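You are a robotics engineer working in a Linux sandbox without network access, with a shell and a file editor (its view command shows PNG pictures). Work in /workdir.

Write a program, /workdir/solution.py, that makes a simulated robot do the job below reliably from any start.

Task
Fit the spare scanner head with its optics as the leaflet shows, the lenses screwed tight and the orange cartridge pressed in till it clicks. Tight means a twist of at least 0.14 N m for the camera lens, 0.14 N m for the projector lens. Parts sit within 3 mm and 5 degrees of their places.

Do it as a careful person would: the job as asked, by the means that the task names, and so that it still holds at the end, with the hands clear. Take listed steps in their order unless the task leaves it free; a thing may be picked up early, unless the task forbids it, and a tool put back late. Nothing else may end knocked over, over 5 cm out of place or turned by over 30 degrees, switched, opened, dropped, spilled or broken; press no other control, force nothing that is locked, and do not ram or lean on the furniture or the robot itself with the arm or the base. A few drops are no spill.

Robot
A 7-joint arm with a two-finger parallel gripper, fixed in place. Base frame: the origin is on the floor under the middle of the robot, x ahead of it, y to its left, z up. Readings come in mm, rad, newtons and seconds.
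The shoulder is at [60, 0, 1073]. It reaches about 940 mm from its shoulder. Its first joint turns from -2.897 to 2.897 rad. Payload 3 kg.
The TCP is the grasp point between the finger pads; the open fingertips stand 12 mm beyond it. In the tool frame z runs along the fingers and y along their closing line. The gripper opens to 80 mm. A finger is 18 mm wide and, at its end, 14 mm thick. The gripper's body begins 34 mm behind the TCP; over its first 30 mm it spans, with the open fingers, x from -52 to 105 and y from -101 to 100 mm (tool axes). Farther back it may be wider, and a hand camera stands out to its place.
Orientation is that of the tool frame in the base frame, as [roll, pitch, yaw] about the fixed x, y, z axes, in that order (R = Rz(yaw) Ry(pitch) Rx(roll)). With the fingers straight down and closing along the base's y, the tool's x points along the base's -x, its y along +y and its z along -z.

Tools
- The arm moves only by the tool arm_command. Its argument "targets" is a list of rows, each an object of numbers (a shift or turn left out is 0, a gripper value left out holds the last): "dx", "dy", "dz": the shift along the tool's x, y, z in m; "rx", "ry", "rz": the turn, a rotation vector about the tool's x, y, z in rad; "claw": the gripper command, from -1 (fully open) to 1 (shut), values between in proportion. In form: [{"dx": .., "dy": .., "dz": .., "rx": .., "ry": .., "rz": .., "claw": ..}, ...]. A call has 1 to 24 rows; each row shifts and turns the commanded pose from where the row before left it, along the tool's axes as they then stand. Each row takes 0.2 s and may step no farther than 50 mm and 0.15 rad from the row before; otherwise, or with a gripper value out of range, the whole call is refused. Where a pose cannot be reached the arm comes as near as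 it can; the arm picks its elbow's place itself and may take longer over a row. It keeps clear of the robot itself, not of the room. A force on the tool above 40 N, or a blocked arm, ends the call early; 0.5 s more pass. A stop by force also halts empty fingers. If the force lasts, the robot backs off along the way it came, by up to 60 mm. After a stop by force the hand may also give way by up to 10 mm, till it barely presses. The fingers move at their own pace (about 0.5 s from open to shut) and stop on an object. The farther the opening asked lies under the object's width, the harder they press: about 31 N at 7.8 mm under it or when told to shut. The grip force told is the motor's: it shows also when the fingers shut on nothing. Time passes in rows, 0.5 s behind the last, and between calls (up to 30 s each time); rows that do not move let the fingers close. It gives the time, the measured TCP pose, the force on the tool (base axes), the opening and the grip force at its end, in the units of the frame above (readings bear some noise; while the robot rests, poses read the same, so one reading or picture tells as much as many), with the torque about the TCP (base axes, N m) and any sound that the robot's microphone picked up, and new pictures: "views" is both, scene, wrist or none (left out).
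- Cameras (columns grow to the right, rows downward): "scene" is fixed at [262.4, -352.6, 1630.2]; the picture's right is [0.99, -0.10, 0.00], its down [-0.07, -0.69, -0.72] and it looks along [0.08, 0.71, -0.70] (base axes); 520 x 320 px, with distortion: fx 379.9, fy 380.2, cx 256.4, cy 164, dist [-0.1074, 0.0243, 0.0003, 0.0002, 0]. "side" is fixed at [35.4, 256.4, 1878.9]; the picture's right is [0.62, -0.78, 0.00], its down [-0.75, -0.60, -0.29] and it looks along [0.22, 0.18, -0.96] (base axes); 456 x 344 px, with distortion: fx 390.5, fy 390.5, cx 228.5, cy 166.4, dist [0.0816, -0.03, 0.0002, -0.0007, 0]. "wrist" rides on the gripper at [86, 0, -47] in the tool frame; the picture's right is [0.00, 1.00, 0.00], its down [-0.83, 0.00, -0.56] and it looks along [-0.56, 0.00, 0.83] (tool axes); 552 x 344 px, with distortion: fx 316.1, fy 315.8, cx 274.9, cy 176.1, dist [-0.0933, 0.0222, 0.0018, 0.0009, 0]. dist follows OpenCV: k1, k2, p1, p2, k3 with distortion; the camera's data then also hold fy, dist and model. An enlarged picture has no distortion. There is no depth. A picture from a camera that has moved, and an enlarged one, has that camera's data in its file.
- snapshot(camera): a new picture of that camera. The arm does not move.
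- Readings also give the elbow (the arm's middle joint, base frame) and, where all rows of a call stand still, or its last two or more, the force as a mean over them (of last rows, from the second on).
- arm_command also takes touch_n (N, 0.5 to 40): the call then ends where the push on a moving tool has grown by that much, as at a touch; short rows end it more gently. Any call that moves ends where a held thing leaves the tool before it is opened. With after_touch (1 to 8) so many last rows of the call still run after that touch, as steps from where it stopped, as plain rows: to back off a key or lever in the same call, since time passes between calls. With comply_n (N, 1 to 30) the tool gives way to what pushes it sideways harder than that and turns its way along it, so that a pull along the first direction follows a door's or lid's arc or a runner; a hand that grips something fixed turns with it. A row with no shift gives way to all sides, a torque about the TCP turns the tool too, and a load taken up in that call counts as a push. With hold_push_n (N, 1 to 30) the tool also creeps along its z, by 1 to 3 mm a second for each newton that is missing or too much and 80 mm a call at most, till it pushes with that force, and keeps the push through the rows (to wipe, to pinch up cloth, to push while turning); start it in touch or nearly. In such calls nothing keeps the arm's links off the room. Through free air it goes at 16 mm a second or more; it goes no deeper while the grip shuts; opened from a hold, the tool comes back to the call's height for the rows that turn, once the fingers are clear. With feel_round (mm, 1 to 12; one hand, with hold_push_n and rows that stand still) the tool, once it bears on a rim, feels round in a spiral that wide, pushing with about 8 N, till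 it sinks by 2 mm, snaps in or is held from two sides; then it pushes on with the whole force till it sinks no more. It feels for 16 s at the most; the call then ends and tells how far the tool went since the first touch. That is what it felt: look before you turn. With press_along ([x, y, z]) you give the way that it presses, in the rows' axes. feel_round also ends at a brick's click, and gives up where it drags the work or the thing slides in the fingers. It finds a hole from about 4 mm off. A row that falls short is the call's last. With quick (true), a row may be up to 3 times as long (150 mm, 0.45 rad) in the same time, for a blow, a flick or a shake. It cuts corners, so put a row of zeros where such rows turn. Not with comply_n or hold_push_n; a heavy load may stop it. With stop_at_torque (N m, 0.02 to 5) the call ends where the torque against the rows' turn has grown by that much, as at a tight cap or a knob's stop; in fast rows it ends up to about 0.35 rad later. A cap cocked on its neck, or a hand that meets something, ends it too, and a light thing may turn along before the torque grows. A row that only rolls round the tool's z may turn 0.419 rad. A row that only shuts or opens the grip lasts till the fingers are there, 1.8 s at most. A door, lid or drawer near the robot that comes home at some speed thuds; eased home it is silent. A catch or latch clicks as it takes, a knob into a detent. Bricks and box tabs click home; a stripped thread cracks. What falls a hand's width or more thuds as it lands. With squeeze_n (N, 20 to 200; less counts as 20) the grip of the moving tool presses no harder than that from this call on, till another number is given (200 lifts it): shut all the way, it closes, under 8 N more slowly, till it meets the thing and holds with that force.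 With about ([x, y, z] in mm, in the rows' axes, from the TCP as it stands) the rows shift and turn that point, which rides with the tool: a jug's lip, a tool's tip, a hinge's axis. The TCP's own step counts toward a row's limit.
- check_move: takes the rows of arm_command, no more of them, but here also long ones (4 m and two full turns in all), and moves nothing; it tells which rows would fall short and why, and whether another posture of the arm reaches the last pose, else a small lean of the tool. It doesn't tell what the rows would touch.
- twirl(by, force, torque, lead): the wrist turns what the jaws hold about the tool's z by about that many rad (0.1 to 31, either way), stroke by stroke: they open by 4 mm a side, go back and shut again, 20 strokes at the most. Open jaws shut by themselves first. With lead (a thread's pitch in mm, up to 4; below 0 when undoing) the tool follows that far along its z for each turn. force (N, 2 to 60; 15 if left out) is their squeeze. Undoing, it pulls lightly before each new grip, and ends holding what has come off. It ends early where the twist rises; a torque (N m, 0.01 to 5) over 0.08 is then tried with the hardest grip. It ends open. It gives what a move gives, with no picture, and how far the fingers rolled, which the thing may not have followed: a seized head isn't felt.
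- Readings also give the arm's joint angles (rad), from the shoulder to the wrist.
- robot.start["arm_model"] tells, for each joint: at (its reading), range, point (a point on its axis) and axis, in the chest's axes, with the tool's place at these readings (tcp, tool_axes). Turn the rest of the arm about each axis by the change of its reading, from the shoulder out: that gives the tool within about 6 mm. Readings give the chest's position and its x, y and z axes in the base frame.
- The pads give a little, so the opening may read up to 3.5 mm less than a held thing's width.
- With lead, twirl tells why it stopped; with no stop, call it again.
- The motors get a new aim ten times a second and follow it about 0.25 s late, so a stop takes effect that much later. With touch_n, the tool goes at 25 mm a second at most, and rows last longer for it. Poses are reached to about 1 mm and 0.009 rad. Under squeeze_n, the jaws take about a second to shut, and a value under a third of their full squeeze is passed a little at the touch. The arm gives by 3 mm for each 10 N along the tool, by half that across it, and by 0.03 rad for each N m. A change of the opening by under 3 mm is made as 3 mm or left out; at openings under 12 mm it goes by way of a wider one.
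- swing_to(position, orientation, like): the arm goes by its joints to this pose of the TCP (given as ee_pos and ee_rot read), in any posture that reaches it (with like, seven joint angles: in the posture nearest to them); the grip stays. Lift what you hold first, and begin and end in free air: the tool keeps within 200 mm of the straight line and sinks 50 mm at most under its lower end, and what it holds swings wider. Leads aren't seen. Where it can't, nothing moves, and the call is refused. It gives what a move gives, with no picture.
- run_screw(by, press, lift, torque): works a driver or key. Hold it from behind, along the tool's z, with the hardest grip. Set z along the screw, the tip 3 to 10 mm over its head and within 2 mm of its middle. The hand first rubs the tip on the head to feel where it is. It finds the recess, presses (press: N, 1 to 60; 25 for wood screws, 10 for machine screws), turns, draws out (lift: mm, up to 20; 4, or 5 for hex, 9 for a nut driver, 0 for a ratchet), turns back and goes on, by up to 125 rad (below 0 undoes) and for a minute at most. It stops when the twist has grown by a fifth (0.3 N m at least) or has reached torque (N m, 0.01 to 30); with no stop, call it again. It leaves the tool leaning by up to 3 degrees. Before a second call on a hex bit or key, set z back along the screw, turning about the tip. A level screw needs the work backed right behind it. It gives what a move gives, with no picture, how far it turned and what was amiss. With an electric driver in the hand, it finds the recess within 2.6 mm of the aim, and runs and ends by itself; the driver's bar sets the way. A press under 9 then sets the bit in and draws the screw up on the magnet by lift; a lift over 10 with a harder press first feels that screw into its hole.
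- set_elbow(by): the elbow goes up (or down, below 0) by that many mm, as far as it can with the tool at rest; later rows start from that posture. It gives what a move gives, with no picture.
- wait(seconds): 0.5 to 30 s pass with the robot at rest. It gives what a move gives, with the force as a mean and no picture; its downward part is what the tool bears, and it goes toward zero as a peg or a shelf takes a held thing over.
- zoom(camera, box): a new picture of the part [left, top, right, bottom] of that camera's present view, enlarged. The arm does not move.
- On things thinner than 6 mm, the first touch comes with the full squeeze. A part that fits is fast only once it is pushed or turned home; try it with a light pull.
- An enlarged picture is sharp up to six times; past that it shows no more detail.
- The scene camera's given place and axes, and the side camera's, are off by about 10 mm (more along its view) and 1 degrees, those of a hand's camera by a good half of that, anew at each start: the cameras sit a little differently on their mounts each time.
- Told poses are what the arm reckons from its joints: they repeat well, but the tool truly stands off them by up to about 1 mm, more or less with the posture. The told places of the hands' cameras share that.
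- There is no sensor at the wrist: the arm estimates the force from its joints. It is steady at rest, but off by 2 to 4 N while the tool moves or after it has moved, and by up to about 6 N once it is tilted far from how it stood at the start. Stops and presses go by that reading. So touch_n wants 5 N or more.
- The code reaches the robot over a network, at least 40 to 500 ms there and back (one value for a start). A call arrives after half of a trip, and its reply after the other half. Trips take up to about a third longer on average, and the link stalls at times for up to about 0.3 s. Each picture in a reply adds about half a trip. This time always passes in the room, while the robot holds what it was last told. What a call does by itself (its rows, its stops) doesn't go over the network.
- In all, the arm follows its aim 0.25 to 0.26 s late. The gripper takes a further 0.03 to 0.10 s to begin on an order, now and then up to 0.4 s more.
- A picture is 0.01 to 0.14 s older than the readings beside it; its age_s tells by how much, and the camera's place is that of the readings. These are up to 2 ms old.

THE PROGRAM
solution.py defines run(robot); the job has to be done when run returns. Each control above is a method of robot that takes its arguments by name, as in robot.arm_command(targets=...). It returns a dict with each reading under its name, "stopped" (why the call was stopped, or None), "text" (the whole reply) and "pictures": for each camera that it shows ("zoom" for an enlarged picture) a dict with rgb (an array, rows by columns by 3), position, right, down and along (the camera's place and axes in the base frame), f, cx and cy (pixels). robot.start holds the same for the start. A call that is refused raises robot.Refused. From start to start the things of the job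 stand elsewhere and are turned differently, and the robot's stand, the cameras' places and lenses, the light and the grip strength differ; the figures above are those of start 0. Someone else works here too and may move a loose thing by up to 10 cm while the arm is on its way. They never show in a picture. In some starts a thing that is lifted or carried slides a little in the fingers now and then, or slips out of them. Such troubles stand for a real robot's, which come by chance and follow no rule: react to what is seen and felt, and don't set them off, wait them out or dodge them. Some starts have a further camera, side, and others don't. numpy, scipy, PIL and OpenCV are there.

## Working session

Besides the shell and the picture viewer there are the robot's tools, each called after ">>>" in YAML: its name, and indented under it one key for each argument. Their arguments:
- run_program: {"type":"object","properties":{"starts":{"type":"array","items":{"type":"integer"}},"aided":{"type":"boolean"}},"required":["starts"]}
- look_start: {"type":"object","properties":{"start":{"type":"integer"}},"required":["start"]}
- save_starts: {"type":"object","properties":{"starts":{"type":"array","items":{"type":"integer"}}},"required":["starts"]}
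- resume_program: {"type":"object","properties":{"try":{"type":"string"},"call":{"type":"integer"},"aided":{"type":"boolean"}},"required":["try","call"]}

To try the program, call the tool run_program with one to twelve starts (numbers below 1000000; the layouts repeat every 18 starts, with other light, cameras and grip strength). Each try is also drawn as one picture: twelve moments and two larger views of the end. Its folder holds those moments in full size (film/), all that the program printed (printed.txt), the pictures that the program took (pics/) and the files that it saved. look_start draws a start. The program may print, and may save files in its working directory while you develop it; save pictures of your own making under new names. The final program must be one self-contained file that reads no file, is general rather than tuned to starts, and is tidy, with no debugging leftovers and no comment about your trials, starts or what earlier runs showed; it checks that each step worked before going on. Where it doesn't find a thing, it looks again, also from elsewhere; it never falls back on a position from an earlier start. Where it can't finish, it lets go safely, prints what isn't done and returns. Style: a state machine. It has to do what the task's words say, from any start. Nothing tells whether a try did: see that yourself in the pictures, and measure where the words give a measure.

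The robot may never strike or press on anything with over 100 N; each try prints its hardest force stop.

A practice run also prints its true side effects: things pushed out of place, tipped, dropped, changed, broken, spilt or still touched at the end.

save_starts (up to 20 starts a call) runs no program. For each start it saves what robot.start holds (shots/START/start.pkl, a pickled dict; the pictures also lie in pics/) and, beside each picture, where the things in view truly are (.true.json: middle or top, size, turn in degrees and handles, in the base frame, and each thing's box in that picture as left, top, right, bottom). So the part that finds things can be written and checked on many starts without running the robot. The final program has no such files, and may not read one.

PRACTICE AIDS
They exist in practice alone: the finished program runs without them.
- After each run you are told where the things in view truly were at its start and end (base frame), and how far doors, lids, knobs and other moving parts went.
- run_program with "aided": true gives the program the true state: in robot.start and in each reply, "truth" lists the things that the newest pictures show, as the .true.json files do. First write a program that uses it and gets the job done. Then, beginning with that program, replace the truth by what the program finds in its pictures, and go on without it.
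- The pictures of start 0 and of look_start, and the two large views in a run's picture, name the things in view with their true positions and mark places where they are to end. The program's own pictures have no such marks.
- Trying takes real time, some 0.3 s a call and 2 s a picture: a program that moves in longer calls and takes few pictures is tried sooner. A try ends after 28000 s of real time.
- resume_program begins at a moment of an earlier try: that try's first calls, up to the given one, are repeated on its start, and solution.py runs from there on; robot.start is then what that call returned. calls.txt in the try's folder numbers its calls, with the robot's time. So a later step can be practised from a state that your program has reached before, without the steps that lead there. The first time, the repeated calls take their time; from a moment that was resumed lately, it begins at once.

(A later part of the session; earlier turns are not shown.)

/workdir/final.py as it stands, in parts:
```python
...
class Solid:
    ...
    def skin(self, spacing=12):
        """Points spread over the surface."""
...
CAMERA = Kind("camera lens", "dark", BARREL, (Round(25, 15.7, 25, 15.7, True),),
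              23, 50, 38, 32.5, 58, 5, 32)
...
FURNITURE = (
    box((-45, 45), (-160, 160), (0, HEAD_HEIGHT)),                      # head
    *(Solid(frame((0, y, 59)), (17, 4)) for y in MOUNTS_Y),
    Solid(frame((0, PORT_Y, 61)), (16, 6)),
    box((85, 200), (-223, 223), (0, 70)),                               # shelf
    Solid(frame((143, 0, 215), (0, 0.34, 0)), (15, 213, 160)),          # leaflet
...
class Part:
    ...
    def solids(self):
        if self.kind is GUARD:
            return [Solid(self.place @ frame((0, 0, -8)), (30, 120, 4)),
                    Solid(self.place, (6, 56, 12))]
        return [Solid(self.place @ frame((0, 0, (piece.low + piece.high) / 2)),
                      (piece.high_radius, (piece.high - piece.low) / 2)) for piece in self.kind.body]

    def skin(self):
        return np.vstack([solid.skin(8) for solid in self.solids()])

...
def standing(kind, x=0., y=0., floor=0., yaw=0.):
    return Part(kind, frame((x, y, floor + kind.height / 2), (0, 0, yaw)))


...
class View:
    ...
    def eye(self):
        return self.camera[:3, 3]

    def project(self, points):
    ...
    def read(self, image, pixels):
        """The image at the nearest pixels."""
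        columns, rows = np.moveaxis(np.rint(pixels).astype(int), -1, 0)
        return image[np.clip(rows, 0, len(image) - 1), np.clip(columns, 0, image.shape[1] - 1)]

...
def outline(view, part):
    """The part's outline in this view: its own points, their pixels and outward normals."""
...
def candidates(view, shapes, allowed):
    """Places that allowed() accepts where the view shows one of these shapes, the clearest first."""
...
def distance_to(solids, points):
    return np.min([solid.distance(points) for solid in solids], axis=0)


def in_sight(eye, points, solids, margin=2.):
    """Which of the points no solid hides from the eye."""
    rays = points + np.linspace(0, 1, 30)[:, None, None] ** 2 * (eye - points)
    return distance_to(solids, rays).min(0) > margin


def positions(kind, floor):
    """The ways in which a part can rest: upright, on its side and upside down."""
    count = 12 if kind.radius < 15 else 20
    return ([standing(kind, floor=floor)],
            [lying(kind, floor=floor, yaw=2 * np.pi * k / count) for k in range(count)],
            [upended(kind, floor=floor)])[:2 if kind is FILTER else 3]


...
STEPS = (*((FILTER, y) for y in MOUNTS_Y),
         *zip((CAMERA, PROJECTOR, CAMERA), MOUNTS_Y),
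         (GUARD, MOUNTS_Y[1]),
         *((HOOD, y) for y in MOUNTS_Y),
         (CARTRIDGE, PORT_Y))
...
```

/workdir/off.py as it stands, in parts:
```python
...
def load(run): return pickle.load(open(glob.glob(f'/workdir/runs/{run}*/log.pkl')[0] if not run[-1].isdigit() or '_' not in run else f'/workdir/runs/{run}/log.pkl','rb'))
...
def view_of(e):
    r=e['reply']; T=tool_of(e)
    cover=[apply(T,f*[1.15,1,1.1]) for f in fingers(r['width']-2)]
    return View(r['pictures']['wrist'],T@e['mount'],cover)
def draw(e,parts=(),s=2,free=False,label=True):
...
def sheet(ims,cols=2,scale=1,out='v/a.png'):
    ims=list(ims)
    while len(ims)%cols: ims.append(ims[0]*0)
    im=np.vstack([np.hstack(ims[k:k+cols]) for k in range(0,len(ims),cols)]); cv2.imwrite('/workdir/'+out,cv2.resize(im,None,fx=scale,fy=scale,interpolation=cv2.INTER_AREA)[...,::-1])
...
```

```bash
cd /workdir && cat src/e_job.py; cat src/dev.py; cat off.py
```

```text
# ---------------------------------------------------------------- the job

STEPS = (*((FILTER, y) for y in MOUNTS_Y),
         *zip((CAMERA, PROJECTOR, CAMERA), MOUNTS_Y),
         (GUARD, MOUNTS_Y[1]),
         *((HOOD, y) for y in MOUNTS_Y),
         (CARTRIDGE, PORT_Y))
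CALIBRATION_POSES = ((-30, 25, 180, 0, 0, 0), (-20, 60, 150, 0.9, 0, 0), (-20, 50, 140, 0, 0, -0.3),
                     (-25, 25, 140, 0, 0.4, 0), (-10, 25, 112, 0, 0, 0), (-50, 25, 150, 0, -0.25, 0),
                     (-20, 0, 140, 0, 0, 0.3), (-20, -10, 150, -0.9, 0, 0))
SURVEY_POSES = ((-105, -300, 270, 0, 0.15, 0), (-105, 0, 270, 0, 0.15, 0), (-105, 300, 270, 0, 0.15, 0))
SEARCH_POSES = ((-150, 400, 230, 0, 0.2, 0), (-60, 400, 230, 0.3, 0, 0), (-30, 250, 230, -0.5, 0, 0),
                (-150, 130, 230, 0, 0.2, 0), (-150, -130, 230, 0, 0.2, 0), (-30, -250, 230, 0.5, 0, 0),
                (-60, -400, 230, -0.3, 0, 0), (-150, -400, 230, 0, 0.2, 0))
PARK_POSE = (-110, 0, 260, 0, 0, 0)
STROKE = 2.4
TIGHT = 0.22            # N m: the twist asked for, and a margin for the reading
GUARD_LEAN = 0.08
SEATED = 3              # how far over its seat a part may seem to stand
MOST_SLIDE = 22         # how far a part may have sunk in the fingers
MOST_SETBACKS, MOST_APPROACHES, MOST_STROKES = 10, 24, 20


class Job:
    """The state machine: each state is a method that returns the next state."""

    def __init__(self, robot):
        self.arm = Arm(robot)
        self.bench = Bench(self.arm)
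        self.calibrated = False
        self.target = None      # the loose part that the hand is after
        self.grasp = None
        self.held = None        # the part in the hand, in the tool frame
        self.goal = None        # the tool pose that seats the part; None while no part is near its seat
        self.turned = 0.        # how far the lens has been screwed in
        self.begin_step()

    def begin_step(self):
        self.setbacks = 0
        self.tried = []         # the grasp poses that the hand has gone for
        self.wanted = []        # the grasps for which room is being made
        self.shunned = []       # where nothing is to be set down again

    def run(self):
        state = self.find_head
        while state:
            try:
                state = state()
            except (Setback, self.arm.robot.Refused, ValueError, cv2.error) as setback:
                print(f"{state.__name__}: {setback}")
                self.setbacks += 1
                if state == self.give_up:
                    break
                state = self.recover if self.setbacks <= MOST_SETBACKS else self.give_up
        left = STEPS[len(self.bench.fitted):]
        print("Not done: " + ", ".join(kind.name for kind, _ in left) if left else "The head is fitted.")

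    @property
    def seat(self):
        kind, y = STEPS[len(self.bench.fitted)]
        return standing(kind, 0, y, kind.seat)

    @property
    def kind(self):
        return self.seat.kind

    @property
    def holding(self):
        return self.held is not None and self.arm.width > EMPTY

    def observe(self):
        view = self.arm.look()
        self.bench.note(view, dict.fromkeys(kind for kind, _ in STEPS[len(self.bench.fitted):]))
        return view

    def follow(self, way, opening=None):
        for pose in way:
            self.arm.sweep(pose, opening)

    def travel(self, goal):
        """Go to goal by a clear way, if there is one."""
        way = self.bench.way_to(goal, self.arm.width, self.held)
        self.follow(way or [])
        return way is not None

    def let_go(self, opening):
        self.arm.grip(opening)
        self.held = None

    # ---- taking stock

    def find_head(self):
        """Find the head from afar, then its mounts from above."""
        arm = self.arm
        pictures = arm.robot.start["pictures"]
        if self.setbacks:
            pictures = {name: arm.robot.snapshot(camera=name)["pictures"][name] for name in pictures}
        blocks = sorted((block for picture in pictures.values()
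                         for block in green_blocks(View(picture, camera_frame(picture)))),
                        key=lambda block: block[0])
        if not blocks:
            arm.move(arm.aim + 0.5 * YAW)
            raise Setback("the head is not in sight")
        _, middle, along = blocks[self.setbacks % len(blocks)]
        yaw = heading(middle) + wrap(2 * (along + np.pi / 2 - heading(middle))) / 2
        arm.shift_bench(inv(arm.bench) @ frame((*middle, USUAL_TABLE_HEIGHT), (0, 0, yaw)))
        self.follow([np.r_[-110, arm.aim[1], 260, arm.aim[3:]], (-90, MOUNTS_Y[1], 230, 0, 0, 0)], FULLY_OPEN)
        view = arm.look()
        for depth in (0, -10, 10, -20, 20, -30, 30):        # the camera's place is least sure along its view
            view.camera = arm.tool @ arm.mount @ frame((0, 0, depth))
            row = row_of_three(candidates(view, [standing(MOUNT, floor=MOUNT_HEIGHT)],
                                          lambda spots: np.abs(spots[:, 0]) < 110))
            if row:
                arm.mount = inv(arm.tool) @ view.camera
                arm.shift_bench(frame((*row[0][:2], 0), (0, 0, row[1] % np.pi - np.pi / 2))
                                @ frame((0, -MOUNTS_Y[1], 0)))
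                return self.touch_head
        raise Setback("the mounts are not in sight")

    def touch_head(self):
        """Take the height of the head by touching it between two mounts."""
        arm = self.arm
        level = grip_at(np.array([0, np.mean(MOUNTS_Y[:2])]), HEAD_HEIGHT, 0)
        arm.move(level + 25 * UP, opening=0)
        if arm.feel(level - 25 * UP, step=1.5):
            raise Setback("the head is not under the fingers")
        arm.shift_bench(frame((0, 0, arm.pose[2] - level[2])))
        arm.move(arm.aim + 45 * UP)
        return self.calibrate

    def calibrate(self):
        """Look at the mounts from many sides, which fixes the head's place and the camera's."""
        shots = []
        for pose in CALIBRATION_POSES:
            self.arm.sweep(pose, FULLY_OPEN)
            shots.append((self.arm.look(), self.arm.tool))
        self.arm.calibrate(shots)
        self.arm.move(self.arm.aim + 60 * UP)
        self.calibrated, self.setbacks = True, 0
        return self.survey

    def survey(self):
        """Look over the whole table, and from more places while the next part is missing."""
        turned = [np.add(pose, turn * YAW) for turn in (0, 0.7, -0.7) for pose in SEARCH_POSES]
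        for count, pose in enumerate((*SURVEY_POSES, *turned), 1):
            if self.travel(pose):
                self.observe()
            if count >= len(SURVEY_POSES):
                if any(part.kind is self.kind for part in self.bench.loose):
                    return self.choose
                self.bench.upset.add(self.kind)
        print(f"survey: no {self.kind.name} is to be seen")
        return self.give_up

    # ---- picking up

    def choose(self):
        """Pick the part for the next step, or one that stands in its way, and go over it."""
        parts = sorted((part for part in self.bench.loose if part.kind is self.kind),
                       key=lambda part: norm(part.middle - self.arm.shoulder))
        if not parts:
            return self.survey
        if len(self.tried) > MOST_APPROACHES:
            print(f"choose: the {self.kind.name} does not come to hand")
            return self.give_up
        if any(self.approach(part) for part in parts):
            return self.sight
        self.wanted = self.bench.grasps_if_alone(parts[0])
        blockers = dict.fromkeys(other for grasp in self.wanted for other in self.bench.loose
                                 if other is not parts[0] and self.bench.hinders(other, grasp))
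        if any(self.approach(other) for other in blockers):
            return self.sight
        raise Setback(f"the {self.kind.name} cannot be reached")

    def approach(self, part):
        """Go over the part with the fingers open, for a grasp that has not failed twice."""
        for grasp in self.bench.grasps(part):
            if sum(grasp.resembles(pose) for pose in self.tried) >= 2:
                continue
            way = self.bench.way_to(backed(grasp.pose, HOVER), max(grasp.opening, self.arm.width),
                                    then=[grasp.pose])
            if way is not None:
                self.target, self.grasp = part, grasp
                self.tried.append(grasp.pose)
                self.follow(way, grasp.opening)
                return True
        return False

    def track(self, view):
        """Let the grasp follow the target as the view shows it. Tells whether it may still be there."""
        whole = len(outline(view, self.target)[0])
        view.screens = self.bench.obstacles()
        if view.read(view.free, outline(view, self.target)[1]).sum() < 0.3 * whole:
            return True
        part = fitted(view, slid(view, self.target, 8))
        if part.support < 0.6 or not part.matches(self.target):
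            return False
        motion = part.place @ inv(self.target.place)
        if not part.on_side and part.kind is not GUARD:
            motion = frame(part.middle - self.target.middle)
        self.grasp.pose = tool_pose(motion @ tool_frame(self.grasp.pose), self.grasp.pose[3])
        self.target.place = part.place
        return True

    def sight(self):
        """Measure the part from above and again from close by; if it has moved, plan anew."""
        arm, bench, grasp = self.arm, self.bench, self.grasp
        view = self.observe()
        if not any(map(self.target.matches, bench.loose)):
            return self.choose
        bench.loose = [part for part in bench.loose if not self.target.matches(part)]
        if not self.track(view):
            return self.choose
        if bench.clearance([grasp.pose, backed(grasp.pose, 30)], grasp.opening) < 0.5:
            bench.loose.append(self.target)
            return self.choose
        arm.move(backed(grasp.pose, CLOSE))
        if self.track(arm.look()):
            return self.take
        arm.move(backed(grasp.pose, HOVER))
        self.observe()
        return self.choose

    def pick_up(self, goal):
        """Come down round the target, close on it and draw it gently to goal."""
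        arm, grasp, kind = self.arm, self.grasp, self.target.kind
        if not arm.feel(grasp.pose, near=1.5):
            raise Setback("something is in the way of the fingers")
        arm.grip(0)
        if kind in LENSES and grasp.width == kind.width and abs(arm.width - 2 * kind.radius) < 3:
            grasp.width, grasp.purpose = 2 * kind.radius, "shift"       # caught by its thick end
        if not max(grasp.width - 8, EMPTY) < arm.width < grasp.width + 2.5 + 30 * grasp.misfit:
            self.let_go(grasp.opening)
            raise Setback(f"the fingers did not close on the {kind.name}")
        self.held = grasp.hold(self.target, arm.tool)
        if not arm.feel(goal, near=10) or not self.holding:
            self.let_go(grasp.opening)
            raise Setback(f"the {kind.name} did not come along")

    def take(self):
        pose = self.grasp.pose
        self.pick_up(backed(pose, 25) + 20 * UP)
        return self.bring if self.grasp.purpose == "fit" and self.held.kind is self.kind else self.set_down

    def set_down(self):
        """Put the held part where, and the way round that, it is easy to take."""
        arm, name = self.arm, self.held.kind.name
        for pose, part in islice(self.bench.rests(self.held, self.grasp, self.shunned, self.wanted), 12):
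            way = self.bench.way_to(pose + 35 * UP, arm.width, self.held, then=[pose])
            if way is not None:
                self.shunned.append(Solid(frame(part.middle), (5, 100)))
                self.follow(way)
                arm.feel(pose - 12 * UP, near=17)
                if arm.pose[2] - pose[2] > MOST_SLIDE or not self.holding:
                    raise Setback(f"the {name} did not come down on the table")
                self.let_go(self.grasp.opening)
                self.bench.loose.append(part)
                arm.move(arm.aim + 50 * UP, step=25)
                return self.choose
        raise Setback(f"there is no free place for the {name}")

    # ---- fitting

    def seated_pose(self, yaw):
        """The tool pose at which the held part sits in its seat.

        The guard goes in with the hand leaning a little away from the leaflet.
        """
        place = self.seat.place
        if self.kind is GUARD:
            pivot = frame((0, 0, GUARD.seat + 4))
            place = (frame((0, 0, GUARD.radius * GUARD_LEAN)) @ pivot
                     @ frame(turn=(0, -GUARD_LEAN, 0)) @ inv(pivot) @ place)
        tool = tool_frame([0, 0, 0, yaw, 0, 0])
        tool = frame(turn=np.cross(tool[:3, :3] @ self.held.axis, place[:3, 2])) @ tool
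        tool[:3, 3] = place[:3, 3] - tool[:3, :3] @ self.held.middle
        return tool_pose(tool, yaw)

    def bring(self):
        """Carry the part over its seat."""
        yaw = {GUARD: np.copysign(np.pi / 2, self.grasp.pose[3]), CARTRIDGE: 0.8,
               CAMERA: STROKE / 2, PROJECTOR: STROKE / 2}.get(self.kind, 0)
        self.goal = self.seated_pose(yaw)
        if not self.travel(self.goal + (self.kind.entry + 28) * UP):
            raise Setback(f"there is no way to the seat of the {self.kind.name}")
        self.arm.sounds, self.turned = "", 0.
        return self.insert

    def insert(self):
        """Lower the part till it bears; where it may have caught on a rim, feel for the way in."""
        arm = self.arm
        arm.advance(self.goal - 4 * UP, step=4, touch_n=TOUCH)
        before = np.inf
        while self.holding and self.goal[2] + SEATED < arm.pose[2] < before - 1.5:
            before = arm.pose[2]
            arm.push(12, 3, feel_round=3)
            self.goal[:2] = arm.pose[:2]
        self.let_go(self.grasp.width + 10)
        return self.probe

    def probe(self):
        """Feel with the fingertips whether the part is in its seat, over it or not there at all."""
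        arm, kind = self.arm, self.kind
        level = grip_at(self.goal, kind.seat + kind.height, *self.goal[3:])
        if not self.travel(level + (kind.entry + 8) * UP):
            raise Setback(f"there is no way to the seat of the {kind.name}")
        arm.grip(kind.rim)
        arm.feel(level - 8 * UP, near=8 + SEATED)
        rise = arm.pose[2] - level[2]
        if rise < -THREAD_DEPTH - SEATED:
            self.goal = None
            raise Setback(f"the {kind.name} is not in its seat")
        if rise > SEATED:
            return self.retake
        return self.screw if kind in LENSES else self.press if kind is CARTRIDGE else self.next_step

    def retake(self):
        """Lift off the part that the fingertips have found perched, to take it afresh from the table."""
        arm, kind = self.arm, self.kind
        pose = arm.pose - (kind.height - kind.tips) * UP
        self.target = Part(kind, nudged(self.seat.place, (pose - self.goal) * UP))
        self.grasp = Grasp(pose, kind.width, "shift", skew=(0, pose[5]))
        arm.move(arm.aim + 5 * UP)
        arm.grip(self.grasp.opening)
        self.pick_up(self.goal + (kind.entry + 25) * UP)
        self.goal = None
        return self.set_down

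    def screw(self):
        """Turn the lens in, stroke by stroke and slowly toward the end, till it is tight."""
        arm, kind = self.arm, self.kind
        arm.move(arm.aim + 5 * UP)
        arm.grip(kind.width + 10)
        for _ in range(MOST_STROKES):
            tips = kind.seat + kind.tips - THREAD_DEPTH * min(self.turned / THREAD, 1)
            arm.roll(arm.aim[3] - STROKE / 2, 0.4)
            if not arm.feel(grip_at(self.goal, tips, STROKE / 2), near=2.5):
                raise Setback("something is in the way of the fingers")
            arm.grip(0)
            if abs(arm.width - kind.width) > 4:
                raise Setback(f"the fingers did not close on the {kind.name}")
            self.stroke()
            force, twist = arm.force, arm.twist
            arm.grip(kind.width + 10)
            self.goal[:2] += np.clip(0.08 * (force - arm.force)[:2], -0.8, 0.8)
            if twist - arm.twist > TIGHT and self.turned > THREAD - 0.6:
                return self.next_step
        raise Setback(f"the {kind.name} does not come tight")

    def stroke(self):
        """One turn of the wrist; where the twist rises, it goes on in small steps till it is firm."""
        arm = self.arm
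        start, idle, easy = arm.pose[3], arm.twist, THREAD - 0.8 - self.turned
        if easy > 0.2:
            free = arm.roll(min(easy, STROKE), 0.4, stop_at_torque=0.45)
        else:
            free = arm.roll(1.15, 0.05, stop_at_torque=0.35)
        for _ in range(0 if free else 14):
            arm.roll(0.02, 0.02)
            if arm.twist - idle > 2 * TIGHT:
                break
        self.turned += start - arm.pose[3]

    def press(self):
        """Push on the cartridge's cap with the shut fingers, harder each time, till it clicks."""
        arm = self.arm
        for force, deeper in ((24, 0), (30, 0), (30, 3)):
            arm.push(force, 10)
            arm.advance(arm.aim - deeper * UP, step=1)
            if "snap" in arm.sounds or "click" in arm.sounds:
                return self.next_step
        raise Setback("the cartridge did not click")

    def next_step(self):
        self.back_off()
        self.bench.fitted.append(Part(self.kind, nudged(
            self.seat.place, -THREAD_DEPTH * (self.kind in LENSES) * UP)))
        self.goal = None
        self.begin_step()
        return self.choose if len(self.bench.fitted) < len(STEPS) else self.park

    # ---- ending, and getting over a setback

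    def back_off(self):
        """Draw a low hand back along its fingers, or straight up if that leaves more room."""
        arm = self.arm
        if arm.aim[2] < 140:
            arm.move(max((arm.aim + 60 * UP, backed(arm.aim, 60)), key=lambda pose: self.bench.clearance(
                between(arm.aim, pose, 30, 1), arm.width)), step=20)

    def recover(self):
        """Come free, and go on from what is in the hand, in the seat or on the table."""
        arm = self.arm
        if self.holding or (self.goal is not None and norm((arm.aim - self.goal)[:2]) > 25):
            self.goal = None
        if not self.holding:
            self.let_go(arm.width + 12 * (arm.width > EMPTY and arm.reply["finger_force"] > 5))
        self.back_off()
        if not self.calibrated:
            return self.find_head
        self.bench.upset |= {self.kind, self.target.kind if self.target else self.kind}
        return self.set_down if self.holding else self.survey if self.goal is None else self.probe

    def give_up(self):
        """Put down what is held, if need be just where the hand is, and draw back."""
        if self.holding:
            with suppress(Setback):
                self.set_down()
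        if self.holding:
            self.arm.feel(self.arm.aim * (1 - UP))
            self.let_go(self.grasp.opening)
        self.back_off()
        self.travel(PARK_POSE)

    def park(self):
        self.travel(PARK_POSE)


def run(robot):
    Job(robot).run()


# ================================================================ development harness
import pickle, time, traceback
np.set_printoptions(precision=2, suppress=True, linewidth=200)
LOG = []
TRACE = open('trace.txt', 'w', buffering=1)
def trace(*a): print(*a, file=TRACE)
class Proxy:
    def __init__(s, robot):
        s.robot = robot; s.start = robot.start; s.Refused = robot.Refused; s.n = 0; s.job = None
    def __getattr__(s, name):
        def call(**kw):
            s.n += 1
            r = getattr(s.robot, name)(**kw)
            j = s.job
            if name == 'check_move':
                trace(f'  #{s.n} check', r['text'][:260].replace('\n', ' | ')); return r
            if 'ee_pos' in r:
                T = inv(j.arm.bench) @ frame(r['ee_pos'], Rotation.from_euler('xyz', r['ee_rot']).as_rotvec())
                p = tool_pose(T, j.arm.aim[3])
                extra = [l for l in r['text'].split('\n') if l.startswith(('heard', 'the tool went'))]
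                opts = {k: v for k, v in kw.items() if k != 'targets'}
                trace(f"  #{s.n} t{r['t']:.0f} n{len(kw.get('targets', []))} [{p[0]:.1f} {p[1]:.1f} {p[2]:.1f} | {p[3]:.3f} {p[4]:.3f} {p[5]:.3f}] F{r['ft_force']} Tz{r['ft_torque'][2]} w{r['width']} q7 {r['joint angles'][6]:.2f}", opts or '', (r['stopped'] or '')[11:75], extra or '')
            if r.get('pictures'):
                tr = [(t['name'], apply(inv(j.arm.bench), t['centre']).round(1), t['tilt'] if 'tilt' in t else None) for t in r.get('truth', [])]
                LOG.append(dict(n=s.n, state=getattr(j, 'state_name', ''), reply={k: v for k, v in r.items()}, bench=j.arm.bench.copy(), mount=j.arm.mount.copy(), yaw=j.arm.aim[3], held=j.held and (j.held.kind.name, j.held.place.copy()), step=len(j.bench.fitted), target=j.target and (j.target.kind.name, j.target.place.copy()), loose=[(q.kind.name, q.place.copy()) for q in j.bench.loose]))
                if getattr(j, 'target', None) is not None and tr:
                    near = min(tr, key=lambda t: norm(t[1] - (j.target.middle if not j.held else apply(T, j.held.middle))))
                    trace('      truth', *near, '' if not j.held else f'in tool {apply(inv(T), near[1])}')
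            return r
        return call
def dev_run(robot, main):
    t0 = time.time(); c0 = time.process_time()
    proxy = Proxy(robot)
    try:
        main(proxy)
    except Exception:
        traceback.print_exc()
    finally:
        pickle.dump(LOG, open('log.pkl', 'wb'))
        print('real', round(time.time() - t0), 'cpu', round(time.process_time() - c0), time.strftime('%H:%M:%S', time.gmtime(t0)))

def wrap_state(name):
    f = getattr(Job, name)
    def g(self):
        self.state_name = name
        trace(f'== {name} step {len(self.bench.fitted)} cpu {time.process_time():.0f}')
        try:
            r = f(self)
        except Exception as e:
            trace('   !!', repr(e)); raise
        if name == 'survey': trace('   loose', [(q.kind.name[:4], *q.middle[:2].round().astype(int).tolist()) for q in self.bench.loose])
        if name == 'sight' and self.target: trace('   target', self.target.kind.name, self.target.middle, self.target.axis, self.grasp.purpose, self.grasp.pose, self.grasp.width, self.grasp.spare)
        if name == 'take': trace('   held', self.held.middle, self.held.axis)
        if name == 'screw': trace('   turned', round(self.turned, 2), 'centre', self.goal[:2])
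        if name in ('calibrate', 'touch_head', 'find_head'): trace('   bench', self.arm.bench[:3, 3], 'mount', self.arm.mount[:3, 3])
        if name == 'bring': trace('   goal', self.goal)
        return r
    g.__name__ = name
    setattr(Job, name, g)
for _n in [k for k, f in vars(Job).items() if callable(f) and f.__code__.co_argcount == 1 and k not in ('run', 'observe', 'back_off', 'stroke', 'begin_step')]: wrap_state(_n)
FITS = []; _fitted = fitted
def fitted(*a):
    FITS[:] = [_fitted(*a)]; return FITS[0]
_track = Job.track
def track(self, view):
    old = self.target.middle.copy(); FITS.clear(); r = _track(self, view); trace('   track', r, *((round(float(FITS[-1].support), 2), FITS[-1].middle - old) if FITS else ('hidden',))); return r
Job.track = track
def run(robot):
    def main(proxy):
        proxy.job = Job(proxy); proxy.job.run()
    dev_run(robot, main)
import sys,pickle,time,glob
for f in ('a_base','b_vision','c_arm','d_plan','e_job'): exec(open(f'/workdir/src/{f}.py').read())
np.set_printoptions(precision=2,suppress=True,linewidth=200)
def load(run): return pickle.load(open(glob.glob(f'/workdir/runs/{run}*/log.pkl')[0] if not run[-1].isdigit() or '_' not in run else f'/workdir/runs/{run}/log.pkl','rb'))
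def tool_of(e):
    r=e['reply']; return inv(e['bench'])@frame(r['ee_pos'],Rotation.from_euler('xyz',r['ee_rot']).as_rotvec())
def view_of(e):
    r=e['reply']; T=tool_of(e)
    cover=[apply(T,f*[1.15,1,1.1]) for f in fingers(r['width']-2)]
    return View(r['pictures']['wrist'],T@e['mount'],cover)
def draw(e,parts=(),s=2,free=False,label=True):
    view=view_of(e); rgb=e['reply']['pictures']['wrist']['rgb'].copy()
    if free: rgb[(view.free==0)&(cv2.dilate(view.free,np.ones((3,3)))>0)]=(0,255,255)
    im=cv2.resize(rgb,None,fx=s,fy=s,interpolation=cv2.INTER_CUBIC)
    for p in parts:
        for q in outline(view,p)[1]: cv2.circle(im,tuple(((q+.5)*s-.5).round().astype(int).tolist()),1,(255,0,0),-1)
        if label: cv2.putText(im,f'{p.kind.name[:4]} {p.support:.2f}',tuple((view.project(p.middle)*s+[10,-20]).astype(int).tolist()),0,.5,(0,255,0),1)
    cv2.putText(im,f"{e['n']} {e['state']}",(4,14),0,.5,(255,255,0),1)
    return im
def sheet(ims,cols=2,scale=1,out='v/a.png'):
    ims=list(ims)
    while len(ims)%cols: ims.append(ims[0]*0)
    im=np.vstack([np.hstack(ims[k:k+cols]) for k in range(0,len(ims),cols)]); cv2.imwrite('/workdir/'+out,cv2.resize(im,None,fx=scale,fy=scale,interpolation=cv2.INTER_AREA)[...,::-1])
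KINDS={k.name:k for k in (FILTER,CAMERA,PROJECTOR,GUARD,HOOD,CARTRIDGE)}
```

```bash
cd /workdir && cat ed.py; cat > u1.py <<'E'
from off import *
L=load('030_start141')
print([(e['n'],e['state']) for e in L if e['n']>260])
class A: pass
for e in L:
    if e['n'] in (293,296,328,362,366):
        view=view_of(e)
        fx=list(FURNITURE)+[s for k,y in STEPS[:e['step']] for s in standing(k,0,y,k.seat).solids()]
        print(e['n'], view.eye.round(), 'open', in_sight(view.eye,np.array([[71,194,23.]]),fx), norm(view.eye-[71,194,23]))
        c=candidates(view,positions(CAMERA,0)[1],lambda p:norm(p[:,:2]-[71,194],axis=1)<50)
        for p in c: print('   ',p.middle,p.axis,p.support,view.read(view.free, outline(view, p)[1]).mean(),distance_to(fx,p.skin()).min())
E
python3 u1.py; sed -n '/#26[0-9] /,/#280 /p' runs/030_start141/trace.txt | cut -c1-200 | head -50
```

```text
def sub(f,a,b,n=1):
    s=open(f).read(); assert s.count(a)==n,(f,a,s.count(a))
    open(f,'w').write(s.replace(a,b))
def cut(f,a,b,new):
    s=open(f).read(); assert s.count(a)==1,(a,s.count(a)); i=s.index(a); j=s.index(b,i) if b else len(s); open(f,'w').write(s[:i]+new+s[j:])
A,B,C,D,J,V=[f'/workdir/src/{x}.py' for x in ('a_base','b_vision','c_arm','d_plan','e_job','dev')]
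[(265, 'sight'), (267, 'sight'), (277, 'survey'), (281, 'survey'), (285, 'survey'), (289, 'survey'), (293, 'survey'), (296, 'survey'), (300, 'survey'), (304, 'survey'), (308, 'survey'), (312, 'survey'), (316, 'survey'), (320, 'survey'), (324, 'survey'), (328, 'survey'), (332, 'survey'), (336, 'survey'), (340, 'survey'), (344, 'survey'), (349, 'survey'), (354, 'survey'), (358, 'survey'), (362, 'survey'), (366, 'survey'), (370, 'survey'), (374, 'survey'), (378, 'survey'), (382, 'survey')]
293 [-137.  370.  283.] open [ True] 377.1358822550682
    [ 70.65 193.62  23.  ] [ 0.35 -0.91 -0.2 ] 0.9242424242424242 0.9701492537313433 -11.611842279586355
296 [-106.  285.  284.] open [ True] 327.70165724033325
    [ 70.12 194.16  23.  ] [ 0.34 -0.92 -0.17] 1.0 1.0 -10.82471093667111
328 [-111.  228.  284.] open [ True] 319.5705688292972
    [ 70.64 194.16  23.  ] [ 0.35 -0.91 -0.2 ] 1.0 1.0 -11.595440680230112
362 [-65. 326. 283.] open [ True] 321.9814441888239
    [ 70.26 194.54  23.  ] [ 0.33 -0.93 -0.15] 0.9420289855072463 1.0 -10.744676205414123
366 [-208.  172.  299.] open [ True] 392.7874165057883
    [ 71.14 193.59  23.  ] [ 0.34 -0.92 -0.16] 0.7297297297297297 1.0 -11.868386045922875
  #260 t388 n1 [0.3 25.0 99.4 | 0.353 -0.000 -0.000] F[0.6, 0.2, 0.1] Tz-0.11 w47.8 q7 -0.68   
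   turned 18.87 centre [-0.25 24.91]
== next_step step 4 cpu 39
  #261 t389 n3 [-0.2 25.3 159.4 | 0.353 -0.000 -0.000] F[0.6, 2.0, 0.5] Tz0.09 w47.8 q7 -0.62   
== choose step 5 cpu 39
  #262 check every row is in reach
  #263 t392 n5 [3.6 225.1 159.4 | 0.475 0.002 0.004] F[0.0, 0.9, 1.8] Tz0.0 w53.8 q7 -0.30   
  #264 t393 n1 [3.4 225.7 139.3 | 0.475 0.002 0.004] F[-0.1, 3.0, 1.5] Tz0.05 w53.8 q7 -0.31   
== sight step 5 cpu 39
  #265 t394 n1 [3.3 225.4 139.4 | 0.475 0.002 0.004] F[-0.1, 3.1, 1.3] Tz0.04 w53.8 q7 -0.31 {'views': 'wrist'}  
   track True 1.0 [0.1  0.24 0.  ]
  #266 t396 n2 [2.7 226.6 80.9 | 0.475 -0.002 -0.001] F[-0.2, 1.4, 1.4] Tz0.01 w53.8 q7 -0.33   
  #267 t397 n1 [2.5 226.8 81.0 | 0.477 -0.003 0.000] F[-0.2, 1.4, 1.2] Tz0.0 w53.8 q7 -0.33 {'views': 'wrist'}  
   track True 1.0 [0.07 0.34 0.  ]
   target camera lens [  2.31 226.51  25.  ] [0. 0. 1.] fit [  2.31 226.51  44.5    0.48  -0.     0.  ] 38 16
== take step 5 cpu 40
  #268 t400 n10 [2.8 226.8 44.2 | 0.477 -0.003 0.000] F[-1.1, 2.2, 2.4] Tz0.14 w53.8 q7 -0.34 {'touch_n': 8}  
  #269 t402 n1 [2.7 226.8 44.2 | 0.477 -0.003 0.000] F[-1.0, 2.7, 2.4] Tz0.13 w37.2 q7 -0.34   
  #270 t404 n12 [2.9 227.2 85.0 | 0.477 0.003 0.004] F[1.2, 1.5, 1.8] Tz-0.25 w0.0 q7 -0.32 {'touch_n': 8} row 11: the held thing left the tool; the commanded pose is now  
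  #271 t405 n1 [2.9 227.2 84.9 | 0.477 0.003 0.004] F[1.3, 1.6, 1.5] Tz-0.25 w53.8 q7 -0.32   
   !! Setback('the camera lens did not come along')
== recover step 5 cpu 40
  #272 t406 n1 [2.9 227.1 84.9 | 0.477 0.003 0.004] F[1.3, 1.6, 1.5] Tz-0.24 w53.8 q7 -0.32   
  #273 t407 n3 [2.5 227.4 145.1 | 0.477 0.003 0.004] F[0.2, 1.0, -0.6] Tz-0.13 w53.8 q7 -0.30   
== survey step 5 cpu 40
  #274 check every row is in reach
  #275 t409 n3 [2.4 227.1 270.3 | 0.477 0.003 0.004] F[-0.7, 1.5, 1.0] Tz-0.06 w53.8 q7 -0.28   
  #276 t412 n12 [-104.7 -300.3 270.0 | 0.002 0.148 -0.002] F[-0.1, 1.5, 0.7] Tz0.08 w53.8 q7 -0.85   
  #277 t413 n1 [-104.8 -300.0 269.8 | 0.001 0.148 -0.001] F[-0.4, 2.1, 1.0] Tz0.1 w53.8 q7 -0.85 {'views': 'wrist'}  
  #278 check every row is in reach
  #279 t422 n1 [-104.8 -300.0 269.8 | 0.001 0.148 -0.001] F[-0.5, 2.0, 1.1] Tz0.1 w53.8 q7 -0.85   
  #280 t424 n7 [-105.1 1.2 269.8 | 0.001 0.148 0.002] F[0.3, 0.4, 1.4] Tz-0.01 w53.8 q7 -0.22   
```

```bash
cd /workdir && cat > u2.py <<'E'
from off import *
L=load('030_start141')
ims=[]
for e in L:
    if e['n'] in (285,293,296,328,362,300):
        view=view_of(e); im=draw(e,s=2)
        def line(a,b,c=(255,0,0)):
            p=view.project(np.linspace(a,b,20).astype(float))*2+.5
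            cv2.polylines(im,[p.astype(np.int32)],False,c,1)
        for z in (0,70): line((85,-223,z),(85,223,z)); line((85,223,z),(200,223,z))
        line((85,223,0),(85,223,70))
        ims.append(im)
sheet(ims,2,.85)
E
python3 u2.py
```

```text
(no output)
```

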